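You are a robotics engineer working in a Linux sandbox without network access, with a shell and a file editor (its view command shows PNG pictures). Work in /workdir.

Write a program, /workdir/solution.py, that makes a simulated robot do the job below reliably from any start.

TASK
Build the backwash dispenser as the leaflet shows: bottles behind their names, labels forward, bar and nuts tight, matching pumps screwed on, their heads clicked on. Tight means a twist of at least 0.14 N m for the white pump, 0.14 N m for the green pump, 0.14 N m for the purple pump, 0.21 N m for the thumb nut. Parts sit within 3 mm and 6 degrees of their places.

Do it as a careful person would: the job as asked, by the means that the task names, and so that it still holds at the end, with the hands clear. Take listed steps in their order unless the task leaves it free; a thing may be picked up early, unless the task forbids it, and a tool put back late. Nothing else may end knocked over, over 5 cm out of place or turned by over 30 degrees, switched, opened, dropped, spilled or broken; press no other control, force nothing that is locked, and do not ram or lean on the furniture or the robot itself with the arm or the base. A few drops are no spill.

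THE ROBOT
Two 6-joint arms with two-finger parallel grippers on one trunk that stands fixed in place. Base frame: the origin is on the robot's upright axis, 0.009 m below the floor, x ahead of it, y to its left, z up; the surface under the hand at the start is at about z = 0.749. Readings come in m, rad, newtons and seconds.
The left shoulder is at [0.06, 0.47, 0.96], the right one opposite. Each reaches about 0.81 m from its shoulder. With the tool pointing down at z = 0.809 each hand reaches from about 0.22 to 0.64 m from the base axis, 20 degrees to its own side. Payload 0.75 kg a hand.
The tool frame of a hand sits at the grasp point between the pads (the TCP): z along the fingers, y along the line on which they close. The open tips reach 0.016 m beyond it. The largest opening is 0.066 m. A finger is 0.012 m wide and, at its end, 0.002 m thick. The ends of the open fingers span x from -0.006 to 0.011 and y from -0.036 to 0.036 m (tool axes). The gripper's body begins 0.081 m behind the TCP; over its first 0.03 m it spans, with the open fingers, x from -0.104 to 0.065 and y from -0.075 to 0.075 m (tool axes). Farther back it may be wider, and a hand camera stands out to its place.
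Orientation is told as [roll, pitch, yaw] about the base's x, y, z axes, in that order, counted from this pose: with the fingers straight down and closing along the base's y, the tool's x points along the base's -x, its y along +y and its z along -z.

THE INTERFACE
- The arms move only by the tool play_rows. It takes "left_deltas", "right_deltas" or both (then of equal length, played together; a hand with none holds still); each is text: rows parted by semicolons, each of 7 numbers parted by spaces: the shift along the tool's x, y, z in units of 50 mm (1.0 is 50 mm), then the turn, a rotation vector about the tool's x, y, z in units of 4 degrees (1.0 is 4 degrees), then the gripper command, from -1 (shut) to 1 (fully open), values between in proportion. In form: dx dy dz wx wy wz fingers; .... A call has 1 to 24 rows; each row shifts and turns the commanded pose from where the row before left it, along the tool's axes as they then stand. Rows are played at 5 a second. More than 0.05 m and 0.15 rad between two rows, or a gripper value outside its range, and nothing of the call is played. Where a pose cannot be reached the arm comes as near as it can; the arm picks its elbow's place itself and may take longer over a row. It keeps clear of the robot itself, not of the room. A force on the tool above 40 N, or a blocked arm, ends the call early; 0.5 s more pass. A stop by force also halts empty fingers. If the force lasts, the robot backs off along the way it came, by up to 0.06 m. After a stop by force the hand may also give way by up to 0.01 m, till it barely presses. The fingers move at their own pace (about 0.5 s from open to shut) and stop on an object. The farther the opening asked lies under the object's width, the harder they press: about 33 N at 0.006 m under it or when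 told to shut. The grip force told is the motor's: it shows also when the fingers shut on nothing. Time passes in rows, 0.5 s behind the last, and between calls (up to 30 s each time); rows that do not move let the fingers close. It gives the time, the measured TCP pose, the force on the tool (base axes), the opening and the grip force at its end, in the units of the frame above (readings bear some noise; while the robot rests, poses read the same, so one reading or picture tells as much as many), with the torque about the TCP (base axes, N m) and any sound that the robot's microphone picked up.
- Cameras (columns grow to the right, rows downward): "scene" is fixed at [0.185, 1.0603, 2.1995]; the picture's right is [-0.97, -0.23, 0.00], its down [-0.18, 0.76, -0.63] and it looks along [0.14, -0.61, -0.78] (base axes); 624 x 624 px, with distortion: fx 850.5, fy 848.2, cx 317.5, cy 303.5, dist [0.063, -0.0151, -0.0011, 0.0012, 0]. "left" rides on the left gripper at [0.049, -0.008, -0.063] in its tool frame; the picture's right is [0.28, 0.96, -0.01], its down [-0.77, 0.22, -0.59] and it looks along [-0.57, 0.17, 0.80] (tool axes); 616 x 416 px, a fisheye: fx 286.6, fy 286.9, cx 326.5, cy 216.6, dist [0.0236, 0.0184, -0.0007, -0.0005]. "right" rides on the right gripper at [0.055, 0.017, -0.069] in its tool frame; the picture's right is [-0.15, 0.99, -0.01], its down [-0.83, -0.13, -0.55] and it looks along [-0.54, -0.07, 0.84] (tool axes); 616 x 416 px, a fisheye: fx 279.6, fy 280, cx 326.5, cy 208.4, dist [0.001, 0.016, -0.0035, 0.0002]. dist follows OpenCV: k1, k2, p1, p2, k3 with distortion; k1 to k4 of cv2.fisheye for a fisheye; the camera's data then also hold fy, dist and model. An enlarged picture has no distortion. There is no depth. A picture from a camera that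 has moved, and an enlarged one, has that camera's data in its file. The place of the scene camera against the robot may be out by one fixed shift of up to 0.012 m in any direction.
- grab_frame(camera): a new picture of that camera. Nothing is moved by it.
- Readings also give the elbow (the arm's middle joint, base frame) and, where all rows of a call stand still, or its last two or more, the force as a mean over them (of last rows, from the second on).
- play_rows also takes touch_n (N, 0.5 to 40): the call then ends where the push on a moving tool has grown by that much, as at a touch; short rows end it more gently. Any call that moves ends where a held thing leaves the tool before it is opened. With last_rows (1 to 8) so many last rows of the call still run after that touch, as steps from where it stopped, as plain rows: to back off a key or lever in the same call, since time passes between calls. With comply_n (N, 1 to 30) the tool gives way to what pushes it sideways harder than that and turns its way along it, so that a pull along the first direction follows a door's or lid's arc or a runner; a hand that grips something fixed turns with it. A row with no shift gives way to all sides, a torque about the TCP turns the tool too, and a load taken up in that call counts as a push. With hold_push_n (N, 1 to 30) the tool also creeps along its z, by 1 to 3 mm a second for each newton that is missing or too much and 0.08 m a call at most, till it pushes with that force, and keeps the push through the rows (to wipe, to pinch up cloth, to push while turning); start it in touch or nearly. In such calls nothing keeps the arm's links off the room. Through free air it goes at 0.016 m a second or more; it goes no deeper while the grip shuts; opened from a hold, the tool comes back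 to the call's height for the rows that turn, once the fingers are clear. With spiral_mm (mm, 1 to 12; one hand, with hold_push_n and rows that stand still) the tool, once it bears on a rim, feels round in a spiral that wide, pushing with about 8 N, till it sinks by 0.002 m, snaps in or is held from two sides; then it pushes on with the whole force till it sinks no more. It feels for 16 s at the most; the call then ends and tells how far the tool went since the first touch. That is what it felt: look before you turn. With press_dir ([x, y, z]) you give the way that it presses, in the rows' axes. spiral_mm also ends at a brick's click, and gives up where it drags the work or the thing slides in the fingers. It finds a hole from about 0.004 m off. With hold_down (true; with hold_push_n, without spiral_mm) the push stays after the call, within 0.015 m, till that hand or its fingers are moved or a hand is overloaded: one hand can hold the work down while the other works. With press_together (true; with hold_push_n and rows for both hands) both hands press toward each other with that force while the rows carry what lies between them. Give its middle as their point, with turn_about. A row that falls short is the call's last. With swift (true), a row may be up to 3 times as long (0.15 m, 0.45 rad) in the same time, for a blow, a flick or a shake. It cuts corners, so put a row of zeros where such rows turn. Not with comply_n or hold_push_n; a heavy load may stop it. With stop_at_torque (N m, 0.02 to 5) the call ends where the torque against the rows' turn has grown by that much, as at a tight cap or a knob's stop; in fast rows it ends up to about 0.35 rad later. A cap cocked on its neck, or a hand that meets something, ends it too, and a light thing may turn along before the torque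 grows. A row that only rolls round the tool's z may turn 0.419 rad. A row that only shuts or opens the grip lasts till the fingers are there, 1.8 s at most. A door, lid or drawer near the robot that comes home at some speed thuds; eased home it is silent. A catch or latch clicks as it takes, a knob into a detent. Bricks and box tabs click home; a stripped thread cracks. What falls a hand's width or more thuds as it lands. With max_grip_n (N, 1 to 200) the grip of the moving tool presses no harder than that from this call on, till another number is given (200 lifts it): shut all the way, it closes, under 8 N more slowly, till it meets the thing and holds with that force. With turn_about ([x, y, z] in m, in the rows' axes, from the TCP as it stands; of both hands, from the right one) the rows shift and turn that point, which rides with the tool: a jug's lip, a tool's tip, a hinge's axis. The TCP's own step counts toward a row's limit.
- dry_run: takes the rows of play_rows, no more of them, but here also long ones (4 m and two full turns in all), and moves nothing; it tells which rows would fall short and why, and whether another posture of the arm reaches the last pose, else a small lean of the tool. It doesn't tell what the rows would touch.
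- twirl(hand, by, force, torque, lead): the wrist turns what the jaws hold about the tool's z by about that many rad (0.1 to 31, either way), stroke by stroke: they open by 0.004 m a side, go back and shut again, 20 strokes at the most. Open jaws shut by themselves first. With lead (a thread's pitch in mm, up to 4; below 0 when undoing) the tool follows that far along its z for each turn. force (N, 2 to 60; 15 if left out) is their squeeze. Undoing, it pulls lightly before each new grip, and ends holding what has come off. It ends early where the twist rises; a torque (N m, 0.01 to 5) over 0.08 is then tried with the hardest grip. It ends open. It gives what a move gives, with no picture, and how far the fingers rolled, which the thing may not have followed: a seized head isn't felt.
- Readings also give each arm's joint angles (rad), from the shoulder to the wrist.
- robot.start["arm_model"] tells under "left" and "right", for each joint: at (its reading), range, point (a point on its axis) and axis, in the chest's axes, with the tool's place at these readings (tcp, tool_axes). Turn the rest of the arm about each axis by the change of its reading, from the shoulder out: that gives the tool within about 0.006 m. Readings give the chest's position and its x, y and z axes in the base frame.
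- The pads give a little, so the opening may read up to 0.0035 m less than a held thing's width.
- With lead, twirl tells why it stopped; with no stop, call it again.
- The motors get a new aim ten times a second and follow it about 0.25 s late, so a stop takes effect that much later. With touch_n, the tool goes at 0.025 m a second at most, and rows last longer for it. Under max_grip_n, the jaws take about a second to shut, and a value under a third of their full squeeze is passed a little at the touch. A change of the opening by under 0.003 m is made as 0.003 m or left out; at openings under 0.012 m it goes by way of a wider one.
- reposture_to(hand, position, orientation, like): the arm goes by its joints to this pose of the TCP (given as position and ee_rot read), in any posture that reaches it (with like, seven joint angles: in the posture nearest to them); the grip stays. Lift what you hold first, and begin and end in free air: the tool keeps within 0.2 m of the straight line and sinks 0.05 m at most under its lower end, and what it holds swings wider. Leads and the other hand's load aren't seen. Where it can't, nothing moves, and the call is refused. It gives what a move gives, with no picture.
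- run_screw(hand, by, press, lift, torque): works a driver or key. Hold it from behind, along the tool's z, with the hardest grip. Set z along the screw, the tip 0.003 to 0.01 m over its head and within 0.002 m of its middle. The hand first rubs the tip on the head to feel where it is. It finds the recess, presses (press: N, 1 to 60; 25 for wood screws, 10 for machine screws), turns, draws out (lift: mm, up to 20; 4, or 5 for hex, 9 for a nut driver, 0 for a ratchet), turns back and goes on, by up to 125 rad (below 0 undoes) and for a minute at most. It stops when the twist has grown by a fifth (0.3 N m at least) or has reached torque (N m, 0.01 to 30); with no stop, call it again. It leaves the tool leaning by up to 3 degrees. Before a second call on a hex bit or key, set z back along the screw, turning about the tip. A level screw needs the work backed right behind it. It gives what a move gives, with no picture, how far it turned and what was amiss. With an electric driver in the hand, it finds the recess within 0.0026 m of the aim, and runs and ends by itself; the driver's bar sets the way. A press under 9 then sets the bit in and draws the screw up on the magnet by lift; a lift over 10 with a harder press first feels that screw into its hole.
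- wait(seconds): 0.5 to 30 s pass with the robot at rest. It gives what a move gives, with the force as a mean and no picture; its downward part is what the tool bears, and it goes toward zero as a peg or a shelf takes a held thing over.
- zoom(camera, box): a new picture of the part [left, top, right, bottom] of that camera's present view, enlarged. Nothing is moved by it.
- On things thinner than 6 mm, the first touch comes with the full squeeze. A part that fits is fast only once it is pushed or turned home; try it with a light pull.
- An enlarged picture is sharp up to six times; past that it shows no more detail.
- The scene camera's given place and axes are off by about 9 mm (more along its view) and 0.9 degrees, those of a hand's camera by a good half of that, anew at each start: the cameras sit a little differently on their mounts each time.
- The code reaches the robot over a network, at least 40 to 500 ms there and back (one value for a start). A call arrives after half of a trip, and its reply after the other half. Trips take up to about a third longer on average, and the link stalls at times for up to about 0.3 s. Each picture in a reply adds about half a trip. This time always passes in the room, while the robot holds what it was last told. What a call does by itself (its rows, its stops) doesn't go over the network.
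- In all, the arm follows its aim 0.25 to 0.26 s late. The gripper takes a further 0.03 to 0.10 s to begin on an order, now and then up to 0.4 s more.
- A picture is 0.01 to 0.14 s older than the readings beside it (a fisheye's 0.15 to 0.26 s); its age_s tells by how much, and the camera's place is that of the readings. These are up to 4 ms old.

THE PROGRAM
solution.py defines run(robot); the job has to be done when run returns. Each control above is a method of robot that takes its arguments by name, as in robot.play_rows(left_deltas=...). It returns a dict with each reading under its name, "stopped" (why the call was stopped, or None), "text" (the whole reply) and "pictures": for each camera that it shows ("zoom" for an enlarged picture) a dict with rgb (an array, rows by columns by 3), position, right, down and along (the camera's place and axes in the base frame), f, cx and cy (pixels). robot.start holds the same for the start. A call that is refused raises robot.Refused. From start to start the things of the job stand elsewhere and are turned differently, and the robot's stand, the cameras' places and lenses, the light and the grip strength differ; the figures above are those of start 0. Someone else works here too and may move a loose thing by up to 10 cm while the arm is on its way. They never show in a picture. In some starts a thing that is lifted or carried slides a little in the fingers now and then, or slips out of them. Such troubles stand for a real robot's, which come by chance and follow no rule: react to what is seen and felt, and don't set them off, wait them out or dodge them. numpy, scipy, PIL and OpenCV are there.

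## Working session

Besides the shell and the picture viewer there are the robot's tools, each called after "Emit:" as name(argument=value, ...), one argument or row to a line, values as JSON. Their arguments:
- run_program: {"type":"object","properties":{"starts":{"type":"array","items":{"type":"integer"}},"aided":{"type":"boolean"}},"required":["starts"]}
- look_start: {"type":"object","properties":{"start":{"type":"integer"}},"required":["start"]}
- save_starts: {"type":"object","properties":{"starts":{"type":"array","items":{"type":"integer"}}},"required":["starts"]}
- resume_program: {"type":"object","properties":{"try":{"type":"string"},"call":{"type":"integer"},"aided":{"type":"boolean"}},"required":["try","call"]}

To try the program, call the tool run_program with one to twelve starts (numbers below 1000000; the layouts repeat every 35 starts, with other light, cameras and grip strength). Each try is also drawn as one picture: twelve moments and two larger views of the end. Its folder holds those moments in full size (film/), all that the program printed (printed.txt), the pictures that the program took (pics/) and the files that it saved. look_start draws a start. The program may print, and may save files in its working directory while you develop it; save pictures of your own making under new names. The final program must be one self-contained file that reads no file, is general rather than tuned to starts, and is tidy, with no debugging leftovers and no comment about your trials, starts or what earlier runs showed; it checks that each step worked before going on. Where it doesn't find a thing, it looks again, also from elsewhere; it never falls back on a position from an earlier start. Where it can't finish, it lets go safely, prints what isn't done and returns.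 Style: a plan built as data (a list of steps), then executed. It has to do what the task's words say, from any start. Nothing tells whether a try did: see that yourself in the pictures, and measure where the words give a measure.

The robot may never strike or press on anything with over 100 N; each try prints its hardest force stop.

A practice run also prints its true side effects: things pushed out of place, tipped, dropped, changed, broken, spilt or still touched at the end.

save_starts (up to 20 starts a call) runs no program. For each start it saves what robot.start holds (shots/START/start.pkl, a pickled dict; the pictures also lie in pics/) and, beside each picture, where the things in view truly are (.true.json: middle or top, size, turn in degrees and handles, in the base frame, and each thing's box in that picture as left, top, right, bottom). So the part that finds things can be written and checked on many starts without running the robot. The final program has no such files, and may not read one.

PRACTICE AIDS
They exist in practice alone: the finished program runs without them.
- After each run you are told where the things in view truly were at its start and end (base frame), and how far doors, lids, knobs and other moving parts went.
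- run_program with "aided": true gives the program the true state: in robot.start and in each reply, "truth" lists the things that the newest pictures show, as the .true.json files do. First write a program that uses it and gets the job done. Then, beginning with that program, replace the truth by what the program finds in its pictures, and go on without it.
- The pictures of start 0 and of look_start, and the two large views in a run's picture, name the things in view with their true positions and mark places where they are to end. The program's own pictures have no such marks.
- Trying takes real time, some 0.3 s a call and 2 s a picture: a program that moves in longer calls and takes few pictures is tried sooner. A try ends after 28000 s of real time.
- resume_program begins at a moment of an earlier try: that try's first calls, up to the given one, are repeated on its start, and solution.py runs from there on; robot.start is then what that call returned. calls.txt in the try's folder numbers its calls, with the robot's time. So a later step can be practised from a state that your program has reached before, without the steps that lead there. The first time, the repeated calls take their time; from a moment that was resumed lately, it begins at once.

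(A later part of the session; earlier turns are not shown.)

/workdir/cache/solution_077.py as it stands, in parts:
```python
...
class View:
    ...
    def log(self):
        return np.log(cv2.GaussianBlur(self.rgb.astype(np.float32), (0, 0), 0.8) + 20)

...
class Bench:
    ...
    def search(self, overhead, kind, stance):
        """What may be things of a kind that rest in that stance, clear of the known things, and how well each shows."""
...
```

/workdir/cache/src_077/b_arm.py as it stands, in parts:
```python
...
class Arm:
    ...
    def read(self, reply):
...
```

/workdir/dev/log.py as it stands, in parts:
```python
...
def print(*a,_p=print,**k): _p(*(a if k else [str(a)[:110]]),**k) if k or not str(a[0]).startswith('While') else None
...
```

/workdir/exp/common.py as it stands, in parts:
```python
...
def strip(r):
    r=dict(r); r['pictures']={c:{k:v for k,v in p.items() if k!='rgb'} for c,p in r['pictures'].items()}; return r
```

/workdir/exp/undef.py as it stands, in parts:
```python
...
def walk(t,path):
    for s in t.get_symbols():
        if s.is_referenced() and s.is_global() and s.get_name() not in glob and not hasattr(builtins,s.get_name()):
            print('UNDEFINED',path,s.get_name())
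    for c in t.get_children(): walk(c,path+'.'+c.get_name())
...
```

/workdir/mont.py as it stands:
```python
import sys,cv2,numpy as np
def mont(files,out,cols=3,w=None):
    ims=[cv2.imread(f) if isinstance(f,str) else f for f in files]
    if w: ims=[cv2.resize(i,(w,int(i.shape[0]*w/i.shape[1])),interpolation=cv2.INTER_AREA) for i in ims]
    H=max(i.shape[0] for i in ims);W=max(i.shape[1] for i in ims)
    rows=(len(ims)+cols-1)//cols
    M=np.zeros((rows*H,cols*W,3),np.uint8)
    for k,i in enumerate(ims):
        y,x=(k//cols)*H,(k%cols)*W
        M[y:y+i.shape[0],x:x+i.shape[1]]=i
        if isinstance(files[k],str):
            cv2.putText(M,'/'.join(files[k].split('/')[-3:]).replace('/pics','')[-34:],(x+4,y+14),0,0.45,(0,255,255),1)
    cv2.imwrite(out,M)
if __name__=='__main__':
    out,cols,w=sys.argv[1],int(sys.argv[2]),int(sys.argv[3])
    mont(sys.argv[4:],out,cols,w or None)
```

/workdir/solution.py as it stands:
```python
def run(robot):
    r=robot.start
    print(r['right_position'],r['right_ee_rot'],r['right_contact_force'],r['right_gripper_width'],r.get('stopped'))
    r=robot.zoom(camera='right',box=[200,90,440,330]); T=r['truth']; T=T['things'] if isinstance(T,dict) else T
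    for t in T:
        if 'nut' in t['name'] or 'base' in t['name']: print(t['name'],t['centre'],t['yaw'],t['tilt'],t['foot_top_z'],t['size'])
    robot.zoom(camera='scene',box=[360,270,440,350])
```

```bash
cd /workdir && cp cache/solution_077.py solution.py; ls runs/078_start219/pics | tail; python3 - <<'E'
import cv2,glob
from mont import mont
F=sorted(glob.glob('runs/078_start219/pics/*_zoom.png'),key=lambda f:int(f.split('/')[-1].split('_')[0]))[-2:]
mont([cv2.resize((255*(cv2.imread(f)/255.)**.7).astype('uint8'),(500,500)) for f in F],'/tmp/a.png',2)
E
grep -h -B1 -A3 "lower m[56]\.[0-9]" runs/07[56]_start*/log.txt | grep -B4 "seated nut" | grep -E "lower|seated" | awk '/lower/{n=split($0,a," F "); m=split(a[1],b," "); s=b[3]" "b[m-2]" "b[m-1]" "b[m]" F"a[2]} /seated/{print s,$0}' | sed 's/  */ /g' | cut -c1-130 | head -60; grep -n "def nut_shape" -A6 src/d_model.py;  grep -n "def stud_shape" -A6 src/d_model.py
```

```text
1110_zoom.json
1110_zoom.png
1111_zoom.json
1111_zoom.png
m6.7 0.3/4.6 0.4/3.5 0.2/0.3 F[ 1.4 2.6 10.5] 674/931 seated nut True [-0.3 -0.2 7.8 -0.2 3.5 -0. ]
m6.7 0.4/4.4 0.8/1.6 0.5/0.3 F[ 1.6 3.1 10.2] 791/1116 seated nut True [-0.8 -0.8 7.2 3.5 4.3 -0. ]
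m6.4 0.4/2.8 0.9/1.9 0.6/-0.4 F[2.7 0.6 5.9] 465/684 seated nut True [ 0. -0.1 6.8 -0.6 -6.4 -0. ]
m6.4 0.1/3.6 0.2/2.5 0.1/-0.2 F[ 0. -0.4 1.8] 586/875 seated nut True [-0.3 -1.1 7.5 -5. -9.2 -0. ]
m6.8 0.8/4.0 0.1/2.2 0.3/1.0 F[ 3.4 4.2 13.1] 849/1374 seated nut True [ 0.2 -0.3 9. 3.6 6.5 -0. ]
m6.8 1.4/6.7 0.4/2.8 0.1/1.3 F[ 0.8 2.6 10.9] 977/1600 seated nut True [-0.3 0.1 7.8 2.4 -0.9 -0. ]
m6.1 0.8/3.3 0.3/1.4 0.2/1.3 F[ 1.1 1.3 11.5] 535/942 seated nut True [-0.5 -0.2 7.6 -5.5 -0. 0. ]
m6.1 0.1/5.4 0.1/3.0 0.3/1.2 F[ 3.7 5.7 11. ] 664/1211 seated nut True [-0.2 -0.5 6.7 2.7 -1.7 0. ]
m6.7 0.4/4.7 0.3/3.5 0.1/1.9 F[ 2.8 1.4 10.4] 663/875 seated nut True [-0.5 -0.2 9.5 0.8 0.6 -0. ]
m6.7 0.2/5.3 0.2/2.4 0.2/2.3 F[-0.1 1.6 12.3] 794/1089 seated nut True [-0.1 -0.5 9.5 8.2 -5.5 0. ]
m6.2 0.3/3.1 0.4/1.4 0.5/1.2 F[-0.1 0.7 12.4] 563/906 seated nut True [-0.2 0.1 7.2 8.2 -1. -0. ]
m6.2 0.5/1.0 0.6/1.0 0.4/0.9 F[-2.1 -2.8 11.7] 705/1164 seated nut True [ 0. -0.3 6.9 -12.4 -13.9 -0.1]
m6.5 0.4/2.3 0.1/0.9 0.0/0.8 F[-0.1 -1.6 14.5] 802/1044 seated nut True [-0.5 -0. 8.1 1.9 4.7 -0. ]
m6.5 0.5/3.0 0.3/1.3 0.7/-0.1 F[ 4.7 6.8 11.2] 927/1245 seated nut True [-0.2 0.2 7.2 6.9 -5.3 -0. ]
m6.8 0.2/4.0 0.1/2.4 0.3/-0.1 F[1.9 0.2 3. ] 696/1034 seated nut True [ -0.5 -0.1 7.7 -11. 1.7 0. ]
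m6.8 0.4/4.2 0.4/2.3 0.5/0.4 F[ 1.1 4.9 13.1] 820/1231 seated nut True [ 0. -0.5 7.1 -2.8 -9. -0. ]
m6.2 0.2/3.2 0.3/2.3 0.6/-0.0 F[3.7 9.4 9.3] 668/1164 seated nut True [-0.6 -0.6 5.9 2. -7. 0. ]
m6.2 0.4/3.3 0.6/2.1 0.2/0.4 F[1.8 2.5 7.3] 800/1410 seated nut True [-0.1 -0.3 5.9 3.5 -9.9 -0. ]
m6.7 0.2/5.8 0.1/2.3 0.4/2.2 F[ 2.7 4.2 12.8] 542/764 seated nut True [-0.5 -0.2 9.1 0.5 5.2 -0. ]
m6.7 0.2/2.7 0.4/1.4 0.6/1.5 F[ 3. 2.6 13.3] 680/976 seated nut True [-0.1 -0.5 9.3 2.5 -5.7 -0. ]
m6.9 0.3/4.4 0.4/2.8 0.3/0.9 F[ 0.6 0.4 17.3] 880/1466 seated nut True [-0.4 -0.2 8.1 -5.3 1.9 -0. ]
m6.9 0.4/3.8 0.5/0.8 0.5/0.7 F[ 4.7 7.1 10.1] 1008/1703 seated nut True [-0.1 0. 7.5 5.5 -6.9 0. ]
m6.2 0.4/5.4 0.4/3.7 0.2/3.7 F[ 0.9 0.6 10.2] 535/733 seated nut False [-0.1 -0.2 8.9 0.4 -3.7 0. ]
m6.2 0.3/3.4 0.2/1.8 0.2/1.7 F[ 1.6 0.7 10.6] 675/973 seated nut True [-0.7 -0.6 9.5 -5.3 4.8 -0. ]
m6.2 0.7/3.4 0.8/1.7 0.7/1.5 F[ 0.2 0.6 13.9] 798/1172 seated nut True [-0.1 -2. 10.2 9.1 0.6 -0. ]
m6.8 0.3/4.1 0.3/2.5 0.4/0.5 F[2.2 4.5 7.5] 910/1506 seated nut True [-0.4 -0.8 6.4 0.8 0.4 -0. ]
m6.8 0.3/3.1 0.1/1.2 0.3/-0.3 F[0.6 2.1 5. ] 1038/1754 seated nut True [-0. 0.3 5.5 -0.9 -4.4 0. ]
m6.2 0.2/4.7 0.2/2.9 0.1/0.9 F[ 4.1 4.2 11.1] 589/890 seated nut True [-0.5 -0.1 7.4 -1.7 -1.2 0. ]
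m6.2 0.6/4.6 0.2/2.6 0.6/0.0 F[0.8 4.3 5. ] 719/1108 seated nut True [-0.4 -0.1 6.1 -2. -5.8 -0. ]
m6.8 0.4/2.9 0.1/1.0 0.3/0.9 F[ 4.4 3.4 10.5] 612/960 seated nut True [ -0.4 -0.3 8.2 -10.2 -1. -0. ]
m6.8 0.5/1.5 0.4/0.6 0.5/0.5 F[ 1.1 3.7 11.2] 760/1201 seated nut True [ 0. -0.1 7.4 2.9 1.6 0. ]
m6.8 0.4/3.3 0.3/1.4 0.4/1.4 F[ 1.7 0.6 13.3] 790/1131 seated nut True [ -0.3 -0.5 10.4 -11.2 -4. -0. ]
m6.8 0.8/3.9 0.7/1.4 0.2/1.3 F[-0.9 -2.2 11.9] 913/1333 seated nut True [-0.7 -1.1 9.4 5.6 -0.1 -0. ]
m6.9 0.3/2.7 0.1/1.1 0.5/-0.1 F[3. 4.9 9.6] 703/980 seated nut True [ 0. 0.6 6.2 5.9 4. -0. ]
m6.9 0.6/5.1 0.4/3.1 0.1/0.7 F[ 3.6 4.3 10.9] 840/1211 seated nut True [-0.4 -0.1 8.8 4.2 3.2 -0. ]
m6.9 0.3/4.4 0.2/3.2 0.4/0.3 F[ 1.6 -0.4 3.9] 869/1363 seated nut True [-0.3 -0.1 7.8 -5.1 5. 0. ]
m6.9 0.8/4.3 0.8/2.5 0.5/0.0 F[2.7 6.7 3.2] 1067/1730 seated nut True [-0.2 -0.1 7.1 -5. -9.3 0. ]
m6.3 0.3/1.9 0.2/0.6 0.2/0.6 F[-0.5 -1.9 10.5] 631/914 seated nut True [-0.2 -0.8 6.4 5.7 -6.7 -0. ]
m6.3 0.2/4.6 0.2/2.1 0.3/-0.2 F[1.6 2.4 7.4] 753/1126 seated nut True [-0.1 -0.2 5.5 -9.2 -0.4 0. ]
m6.4 0.3/3.9 0.3/2.2 0.2/2.1 F[ 0.8 1.6 14.5] 626/955 seated nut True [-0.2 -0.4 9.1 -0.9 0.2 0. ]
m6.4 0.6/2.7 0.5/0.8 0.7/0.7 F[ 3.2 7.1 12.3] 761/1183 seated nut True [-0.2 0.5 7.7 11.8 -3.4 -0. ]
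m6.1 1.1/4.8 0.4/2.3 0.7/-1.2 F[2.4 1.1 8.9] 680/871 seated nut True [ 0.1 -0.4 4.9 -10.7 -1.3 -0. ]
m6.1 0.3/4.2 0.3/2.9 0.1/-0.4 F[2.7 2.9 5.8] 809/1066 seated nut True [ -0.1 -0.6 7.9 0.7 -13.4 0. ]
m6.5 0.6/4.4 0.4/2.5 0.3/0.7 F[ 1.3 0.7 10.8] 614/890 seated nut True [-0.5 0.1 7.9 -7.1 -4.8 -0. ]
m6.5 0.2/4.0 0.3/1.9 0.5/0.3 F[1.3 4. 9.8] 735/1088 seated nut True [-0.5 0.1 7.7 10.2 -1.8 -0. ]
m6.4 0.0/0.5 0.0/0.5 0.1/0.4 F[ 0.4 2. 17. ] 593/878 seated nut True [-0.7 -0. 7.6 -8. -4.7 -0. ]
m6.4 0.3/0.6 0.3/0.5 0.4/0.5 F[ 2.3 4.2 10.8] 718/1088 seated nut True [-0.4 0.1 6.1 -1.5 -1.8 -0. ]
146:def nut_shape():
147-    shape = Shape().rod(0, 7, 0, 3.8).rod(0, 13.5, 3.8, 12.9, 3).circle(0, 13.4, 3.8, 24).circle(0, 13.4, 12.9, 24)
148-    return shape.circle(0, 12.96, 13.7, 32).circle(0, 3.3, 13.7, 20).circle(0, 7, 0, 24).circle(0, 3.3, 0, 16)
149-
150-
151-def pump_shape():
152-    shape = Shape().rod(0, 2, -85, -20, 8).rod(0, 5, -20, 0)
165:def stud_shape():
166-    return Shape().rod(0, 2.98, 0, 10.4, 9).circle(0, 2.98, 10.4, 12).circle(0, 2, 12, 16)
167-
168-
169-# The shape; the turn after which its edges look the same (0: round); the share of them that a survey bears out;
170-# in millimetres, the height of its bulk's middle over its foot, of its foot over the table where it waits, and of
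171-# its foot over that of the thing that it is mounted on; the other ways in which it can come to rest on the table,
```

View /tmp/a.png

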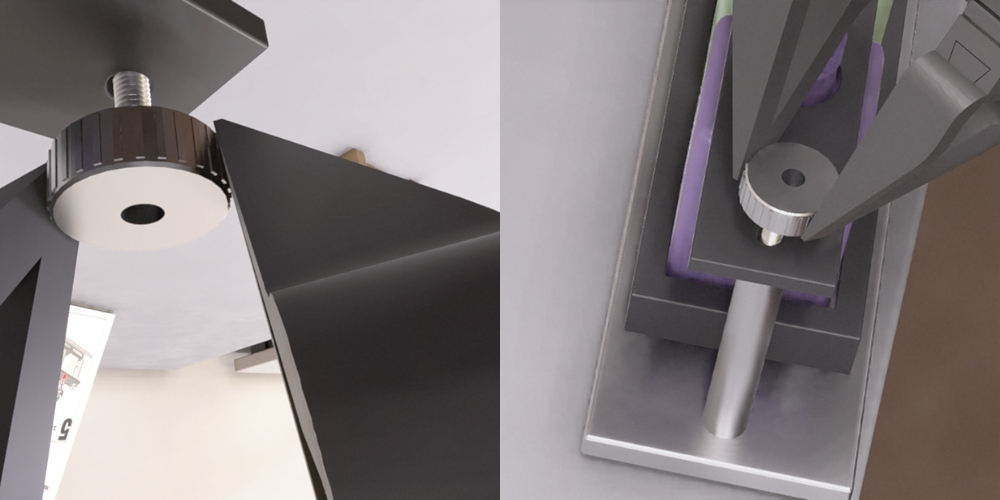

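```bash
cd /workdir; cmp solution.py cache/solution_077.py; cat > exp/heights.py <<'E'
import re,glob,sys,numpy as np,collections
S=collections.defaultdict(list)
D={'nut':(12,6.5),'pump':(13,7.5),'head':(9,5)}
for r in sys.argv[1:]:
  for f in sorted(glob.glob('runs/%s_start*/log.txt'%r)):
    kind=None; last=None; k=0
    for l in open(f):
        m=re.search(r' pick .*?(\w+) (left|right)',l)
        if m: kind=m.group(1); last=None; k=0; g=False
        if ' grasp' in l: g=True
        m=re.search(r'lower m([3-7]\.\d) .*/(\S+) F',l)
        if m and kind in D:
            s=(float(m.group(1))-1)/(D[kind][0]-D[kind][1]); h=(float(m.group(2))-1)/s+D[kind][1]
            if last is not None: S[kind,'retry' if k==1 else 'retry+'].append(last)
            last=h; k+=1
        m=re.search(r'seated .* (True|False)',l)
        if m and last is not None:
            S[kind,m.group(1)+'+'*(k>1)].append(last)
            if m.group(1)=='False': print(f[5:17],l[:70].strip(),round(last,1))
            last=None
for k in sorted(S):
    v=np.sort(S[k]); print(k,len(v),'mean %.1f sd %.1f'%(v.mean(),v.std()),v[:12].round(1) if 'retry' in k[1] else v[-14:].round(1))
E
python3 exp/heights.py '0[4-7][0-9]'
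```

```text
047_start86/ 682/891   seated nut False [-0.2  0.2 10.5 -8.7  2.1 -0. ] 6.6
048_start88/ 1219/1844   seated purple head False [ -0.3   0.4   5.   53.5 -22. 5.0
049_start34/ 1037/1726   seated white head False [-8.   8.7  0.1 -2.8 -3.5 44. ] 11.4
051_start15/ 894/1590   seated nut False [  2.3   1.8   8.3  37.7 -45.1   0.6] 8.0
075_start193 1295/2365   seated purple head False [-0.5 -0.6  3.5 -9.3  5.5  7.7] 3.8
075_start201 535/733   seated nut False [-0.1 -0.2  8.9  0.4 -3.7  0. ] 9.4
('head', 'False') 2 mean 7.6 sd 3.8 [ 3.8 11.4]
('head', 'False+') 1 mean 5.0 sd 0.0 [5.]
('head', 'True') 403 mean 5.4 sd 0.7 [6.7 6.8 6.8 6.9 7.  7.  7.1 7.1 7.2 7.3 7.4 7.5 7.5 7.8]
('head', 'True+') 13 mean 5.8 sd 0.5 [4.9 5.2 5.3 5.5 5.6 5.7 6.  6.  6.1 6.1 6.2 6.4 6.7]
('head', 'retry') 15 mean 9.1 sd 1.0 [ 7.9  7.9  7.9  8.   8.   8.7  8.9  8.9  9.4  9.9 10.  10.1]
('head', 'retry+') 8 mean 11.8 sd 1.6 [ 8.8  9.5 12.6 12.6 12.7 12.7 12.9 12.9]
('nut', 'False') 2 mean 8.0 sd 1.4 [6.6 9.4]
('nut', 'False+') 1 mean 8.0 sd 0.0 [8.]
('nut', 'True') 300 mean 6.2 sd 0.7 [7.5 7.5 7.5 7.6 7.6 7.7 7.7 7.8 7.8 7.8 8.4 8.4 8.6 9. ]
('nut', 'True+') 6 mean 6.4 sd 0.5 [5.6 6.  6.2 6.7 7.  7. ]
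('nut', 'retry') 7 mean 12.6 sd 1.5 [11.3 11.3 11.4 11.7 13.5 13.7 15.3]
('nut', 'retry+') 13 mean 12.1 sd 0.3 [11.5 11.8 11.9 12.  12.  12.1 12.2 12.3 12.3 12.4 12.4 12.4]
('pump', 'True') 374 mean 6.4 sd 0.6 [7.2 7.2 7.2 7.2 7.3 7.4 7.4 7.6 7.7 7.8 7.8 7.9 8.  9.1]
('pump', 'True+') 53 mean 6.3 sd 0.6 [6.7 6.7 6.7 6.7 6.8 6.9 6.9 6.9 7.  7.  7.  7.  7.7 8. ]
('pump', 'retry') 59 mean 13.0 sd 0.9 [10.8 11.2 11.4 11.5 11.8 11.8 11.8 12.  12.1 12.1 12.1 12.2]
('pump', 'retry+') 70 mean 13.1 sd 0.7 [11.5 11.6 11.8 12.  12.1 12.2 12.4 12.4 12.5 12.5 12.6 12.6]
```

```bash
cd /workdir && cmp solution.py cache/solution_077.py && echo same && wc -l solution.py && grep -n "DESCENTS" -A8 src/g_plan.py | head -50 && grep -n "def insert" -A90 src/i_moves.py
```

```text
same
2796 solution.py
25:DESCENTS = {
26-    "bottle": Descent(130, 20, 10, 0),
27-    "bar": Descent(52, 26, 15.5, 0),
28-    "nut": Descent(42, 12, 9.8, 6.5),
29-    "pump": Descent(108, 13, 10.8, 7.5),
30-    "head": Descent(38, 9, 7.8, 5),
31-}
32-YAWS, LEANS = np.arange(48) * np.pi / 24, np.arange(12) / 10
33-ATTITUDES = np.array([[tool_pose([0, 0, 0], yaw, lean) for yaw in YAWS] for lean in LEANS])
--
122:    return Descent(*np.array(DESCENTS[thing.kind]) * thing.size / 1000)
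123-
124-
125-def seat_rise(thing):
126-    return descent_of(thing).clear
127-
128-
129-def lift_of(thing):
130-    """How far the thing has to rise straight up from where it is."""
109:def insert(rig, arm, turn):
110-    """Lower the held thing into its seat. Where it is held up at the mouth, measure anew and try again."""
111-    thing, host, (_, mouth, caught, loose) = arm.held, arm.held.host, descent_of(arm.held)
112-    aim = loose - 0.001
113-    hover_over_seat(rig, arm, turn)
114-    for offset in TRIES:
115-        aside = upright(arm.pose)[:3, :2] @ offset / 1000
116-        arm.step(over_seat(arm, turn, aside + UP * (mouth + 0.017)))
117-        if thing.kind == "bar":
118-            arm.lower(arm.hold[:3, 3], thing.seat[:3, 3] + aside + UP * (mouth + 0.005), 0.0, 0.001)
119-            rig.check_hold(arm)
120-            rig.spot(arm, host, leeway(0.001, 0.001, 0.002))  # only now do the necks show, through the holes
121-            roll(arm, -gap(arm.pose, over_seat(arm, turn, aside))[5])
122-        height = aim + arm.lower(arm.hold[:3, 3], thing.seat[:3, 3] + aside + UP * aim, mouth - aim, 0.0005)
123-        for _ in range(3):
124-            if caught < height < mouth - 0.005:
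125-                height -= arm.feel_down(arm.hold[:3, 3])
126-        if height < caught:
127-            return let_go(arm)
128-        arm.glide(shifted(arm.pose, UP * 0.028))
129-        if -0.003 < height - mouth < 0.006:  # the touch tells the mouth's height better than the pictures did
130-            rig.bench.move(host, shifted(host.pose, UP * (height - mouth)))
131-        rig.spot(arm, host, leeway(0.0012, 0.0001, 0.003))
132-        rig.check_hold(arm)
133-    raise Setback(f"the {thing} won't go in", rig.bench.base)
134-
135-
136-def is_seated(rig, arm, thing, height):
137-    """Look whether the thing sits squarely in its seat, at most that high over it."""
138-    if thing.kind not in ("nut", "pump"):  # these hide what they sit on
139-        rig.spot(arm, thing.host, leeway(0.001, 0.0005, 0.003))
140-    if not rig.spot(arm, thing, leeway(0.0012, 0.003, 0.03, 0.02)):
141-        return False
142-    off = seat_offset(thing)
143-    return norm(off[:2]) < 0.006 and off[2] < height and norm(off[3:5]) < (0.2 if thing.kind == "head" else 0.06)
144-
145-
146-def check_caught(rig, arm, thing):
147-    if not is_seated(rig, arm, thing, descent_of(thing).loose + 0.005):
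148-        raise Setback(f"the {thing} doesn't sit right", thing)
149-    thing.mounted = True
150-
151-
152-def look_over(rig, thing):
153-    """Take the nearest hand, open, to a place above the thing's seat. Gives its arm."""
154-    arm = rig.nearest_arm(thing.place)
155-    top = thing.seat[:3, 3] + UP * (descent_of(thing).mouth + GRIPS[thing.kind].height * thing.size / 1000)
156-    arm.set_opening(FULL_OPENING)
157-    rig.travel(arm, arm.drawn_in(plumb_grip(arm, top + UP * 0.045, 0)))
158-    return arm
159-
160-
161-def jog(rig, bar, swing):
162-    """Push the bar's higher end to and fro with the open fingers, so that it drops over its stud. Gives the arm."""
163-    base = bar.host
164-    end = base.at(-np.sign(bar.pose[:, 2] @ base.pose[:, 0]) * (POST + PITCH) / 2, 0, STUD_TOP - 4)
165-    grips = inverse(base.pose) @ end @ ATTITUDES[:7, ::len(YAWS) // 2] @ frame([-PAD, 0, -TIP])
166-    costs = tool_costs(rig, bar, base.pose @ grips, HOVER)
167-    hand, lean, yaw = np.unravel_index(costs.argmin(), costs.shape)
168-    arm, grip = rig.arms[hand], grips[lean, yaw]
169-    arm.set_opening(opening_for(bar))
170-    rig.approach(arm, backed_off(base.pose @ grip, HOVER + 0.01))
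171-    if not is_seated(rig, arm, bar, 0.005):
172-        reach_down(arm, base.pose @ grip)
173-        slack = (opening_for(bar) - GRIPS["bar"].width * bar.size / 1000) / 2
174-        for aside in (slack - swing, slack + swing, swing - slack, -slack - swing, 0):
175-            arm.glide(base.pose @ grip @ frame([0, aside, 0]))
176-        arm.glide(shifted(arm.pose, UP * HOVER))
177-        guesses = [nudged(bar.pose, -seat_offset(bar)), bar.pose]
178-        rig.bench.refit(bar, [arm.camera.look_at(bar, 0.02)], leeway(0.0012, 0.002, 0.01, 0.01), guesses)
179-    return arm
180-
181-
182-def settle(rig, arm, thing):
183-    """See that a thing has gone into its seat. The bar may need help."""
184-    for swing in (0.003, 0.004, 0.006):
185-        if thing.kind != "bar" or is_seated(rig, arm, thing, 0.005):
186-            break
187-        arm = jog(rig, thing, swing)
188-    check_caught(rig, arm, thing)
189-
190-
191-def sweep(rig, thing):
192-    """Push the thing to a better place with the tips of the shut fingers."""
193-    arm, start, shift = plan_sweep(rig, thing)
194-    arm.set_opening(0)
195-    rig.approach(arm, shifted(start, 0.05 * UP))
196-    if reach_down(arm, start) < 0.004:
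197-        for share in np.linspace(0, 1, 12):
198-            arm.glide(shifted(start, share * shift))
199-    arm.glide(shifted(arm.pose, 0.06 * UP - 0.1 * shift))
```

```bash
cd /workdir && python3 -c "
import ast,solution
t=ast.parse(open('solution.py').read())
print('imports:',sorted({(n.module if isinstance(n,ast.ImportFrom) else n.names[0].name) for n in ast.walk(t) if isinstance(n,(ast.Import,ast.ImportFrom))}))
print('run:',callable(solution.run))"
echo '--- undefined / long lines'; python3 exp/undef.py | grep UNDEF; awk 'length>120' solution.py | wc -l
echo '--- file access, aids, leftovers'; grep -nE "\bopen\(|np\.load|imread|imwrite|pickle|truth|TODO|debug|start [0-9]+|trial" solution.py
echo '--- prints'; grep -n "print(" solution.py
echo '--- end of file'; tail -60 solution.py
```

```text
imports: ['collections', 'contextlib', 'copy', 'cv2', 'functools', 'itertools', 'numpy', 'scipy', 'scipy.sparse', 'scipy.sparse.csgraph', 'scipy.spatial.transform']
run: True
--- undefined / long lines
0
--- file access, aids, leftovers
1054:    trials, scatter = 1.3 * DRAWS, np.eye(7)
1057:        columns = np.clip(trials @ effect.T + reach + 0.5, 0, 2 * reach).astype(int)
1058:        best = trials[np.argsort(0.001 * np.sum(trials ** 2, 1) - merit[np.arange(len(merit)), columns] @ votes)[:20]]
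1060:        trials = np.repeat(best, len(DRAWS) // 20, axis=0) + DRAWS @ scatter.T
1228:            trials = poses.copy()
1229:            trials[:, :3, :3] = poses[:, :3, :3] @ Rotation.from_rotvec(chance.normal(0, scatter, (300, 3))).as_matrix()
1230:            trials[:, :3, 3] += chance.normal(0, 0.02 * min(scatter, 0.3), (300, 3))
1231:            found = self.under(trials @ frame(-self.core))
1232:            poses[found > merits], merits = trials[found > merits], np.maximum(found, merits)
1291:        trial, total = Thing("spout", pose, head.size, spout), 0.0
1293:            points = trial.outer(spout.edges(trial.inner(view.eye)))
1392:        trials = [Thing(thing.kind, pose, thing.size, shape) for pose in guesses or [thing.pose]]
1393:        supports = [fit(trial, views, spread, others) for trial in trials]
1397:            self.move(thing, trials[np.argmax(supports)].pose)
1442:        trials = filter(self.has_room_for, (Thing(kind, pose, self.size) for pose in poses))
1443:        for thing in itertools.islice(trials, 3 if kind in ("base", "bar") else 20):
2719:        trial = Thing(thing.kind, frame(thing.seat[:3, 3] + UP * height, upright(thing.pose)[:3, :3]), thing.size)
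2720:        found.append((fit(trial, views, leeway(0.003, 0.002, 0.05, 0.05), rig.bench.things), trial))
2721:    support, trial = max(found, key=lambda entry: entry[0])
2723:        rig.bench.enter(thing, trial)
--- prints
1767:def footprint(thing):
1786:    outlines = np.array([footprint(thing) @ rot_z(yaw).T for yaw in YAWS])
1822:    body = np.insert(footprint(thing) + 0.005 * UP, 3, 0.0, 1)
1947:    rim = footprint(base)
2771:            print(f"While trying to {step.text}: {setback}.")
2793:            print(f"Stopped: {trouble}. Not done: " + "; ".join(step.text for step in PLAN[number:]))
--- end of file
    for thing in [thing for thing in bench.missing if thing.host and (thing.host.mounted or thing.host is bench.base)]:
        if thing.is_over_seat or thing.bottom > thing.seat[2, 3] and norm(gap(thing.seat, thing.pose)[:2]) < 0.15:
            find_at_seat(rig, thing)
    if bench.missing:
        rig.survey()
    for thing in bench.parts:
        if thing.has_fallen:
            stand_up(rig, thing)
    read_labels(rig)


Step = namedtuple("Step", "text action arguments", defaults=[()])
PLAN = [
    Step("find the parts", find_parts),
    Step("find the bottles' labels", read_labels),
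    Step("bring the base within reach", bring_base),
    Step("read the names on the base", read_names),
    *(Step(f"stand the {colour} bottle behind its name", stand_bottle, (colour,)) for colour in GREENNESS),
    Step("lay the locking bar on", lay_bar),
    *(Step(f"screw thumb nut {number + 1} tight", fit_nut, (number,)) for number in range(2)),
    *(Step(f"screw the {colour} pump tight", fit_pump, (colour,)) for colour in GREENNESS),
    *(Step(f"click the {colour} head on", fit_head, (colour,)) for colour in GREENNESS),
    *(Step(f"point the {colour} spout forward", turn_head, (colour,)) for colour in GREENNESS),
]


def carry_out(rig, step):
    """Do the step. After a setback, put things in order and try again."""
    for attempt in range(8):
        try:
            if attempt:
                recover(rig)
            return step.action(rig, *step.arguments)
        except Setback as setback:
            print(f"While trying to {step.text}: {setback}.")
            rig.bench.lose(*setback.lost)
    raise Failed("too many tries went wrong")


def withdraw(rig, arm):
    """Put down what the hand holds, and take it out of the way."""
    if arm.held:
        with contextlib.suppress(Failed):
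            set_down(rig, arm, place_to_leave(rig, arm))
    with contextlib.suppress(Failed):
        if arm.fingers == -1:
            let_go(arm)
        rig.park(arm)


def run(robot):
    rig = Rig(robot)
    for number, step in enumerate(PLAN):
        try:
            carry_out(rig, step)
        except (Failed, robot.Refused) as trouble:
            print(f"Stopped: {trouble}. Not done: " + "; ".join(step.text for step in PLAN[number:]))
            break
    for arm in sorted(rig.arms, key=lambda arm: arm.fingers):
        withdraw(rig, arm)
```

```bash
cd /workdir && for f in $(find . -path '*077*' -name printed.txt | sort); do echo "== $f"; head -c 600 "$f"; done
```

```text
== ./runs/077_start214/printed.txt
== ./runs/077_start215/printed.txt
== ./runs/077_start216/printed.txt
== ./runs/077_start217/printed.txt
== ./runs/077_start218/printed.txt
== ./runs/077_start219/printed.txt
While trying to stand the green bottle behind its name: the green bottle won't go in.
While trying to screw thumb nut 2 tight: the nut doesn't sit right.
While trying to screw thumb nut 2 tight: the nut is not where it was.
While trying to screw thumb nut 2 tight: the fingers can't get at the nut.
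While trying to screw thumb nut 2 tight: the nut is not where it was.
While trying to screw thumb nut 2 tight: the fingers can't get at the nut.
While trying to screw thumb nut 2 tight: the fingers can't get at the nut.
While trying to screw thumb nut 2 tight: the fingers can't get at the nut.
While == ./runs/077_start220/printed.txt
While trying to screw the purple pump tight: the purple pump doesn't sit right.
== ./runs/077_start221/printed.txt
== ./runs/077_start222/printed.txt
== ./runs/077_start223/printed.txt
While trying to click the white head on: the white head is not where it was.
== ./runs/077_start224/printed.txt
== ./runs/077_start225/printed.txt
```

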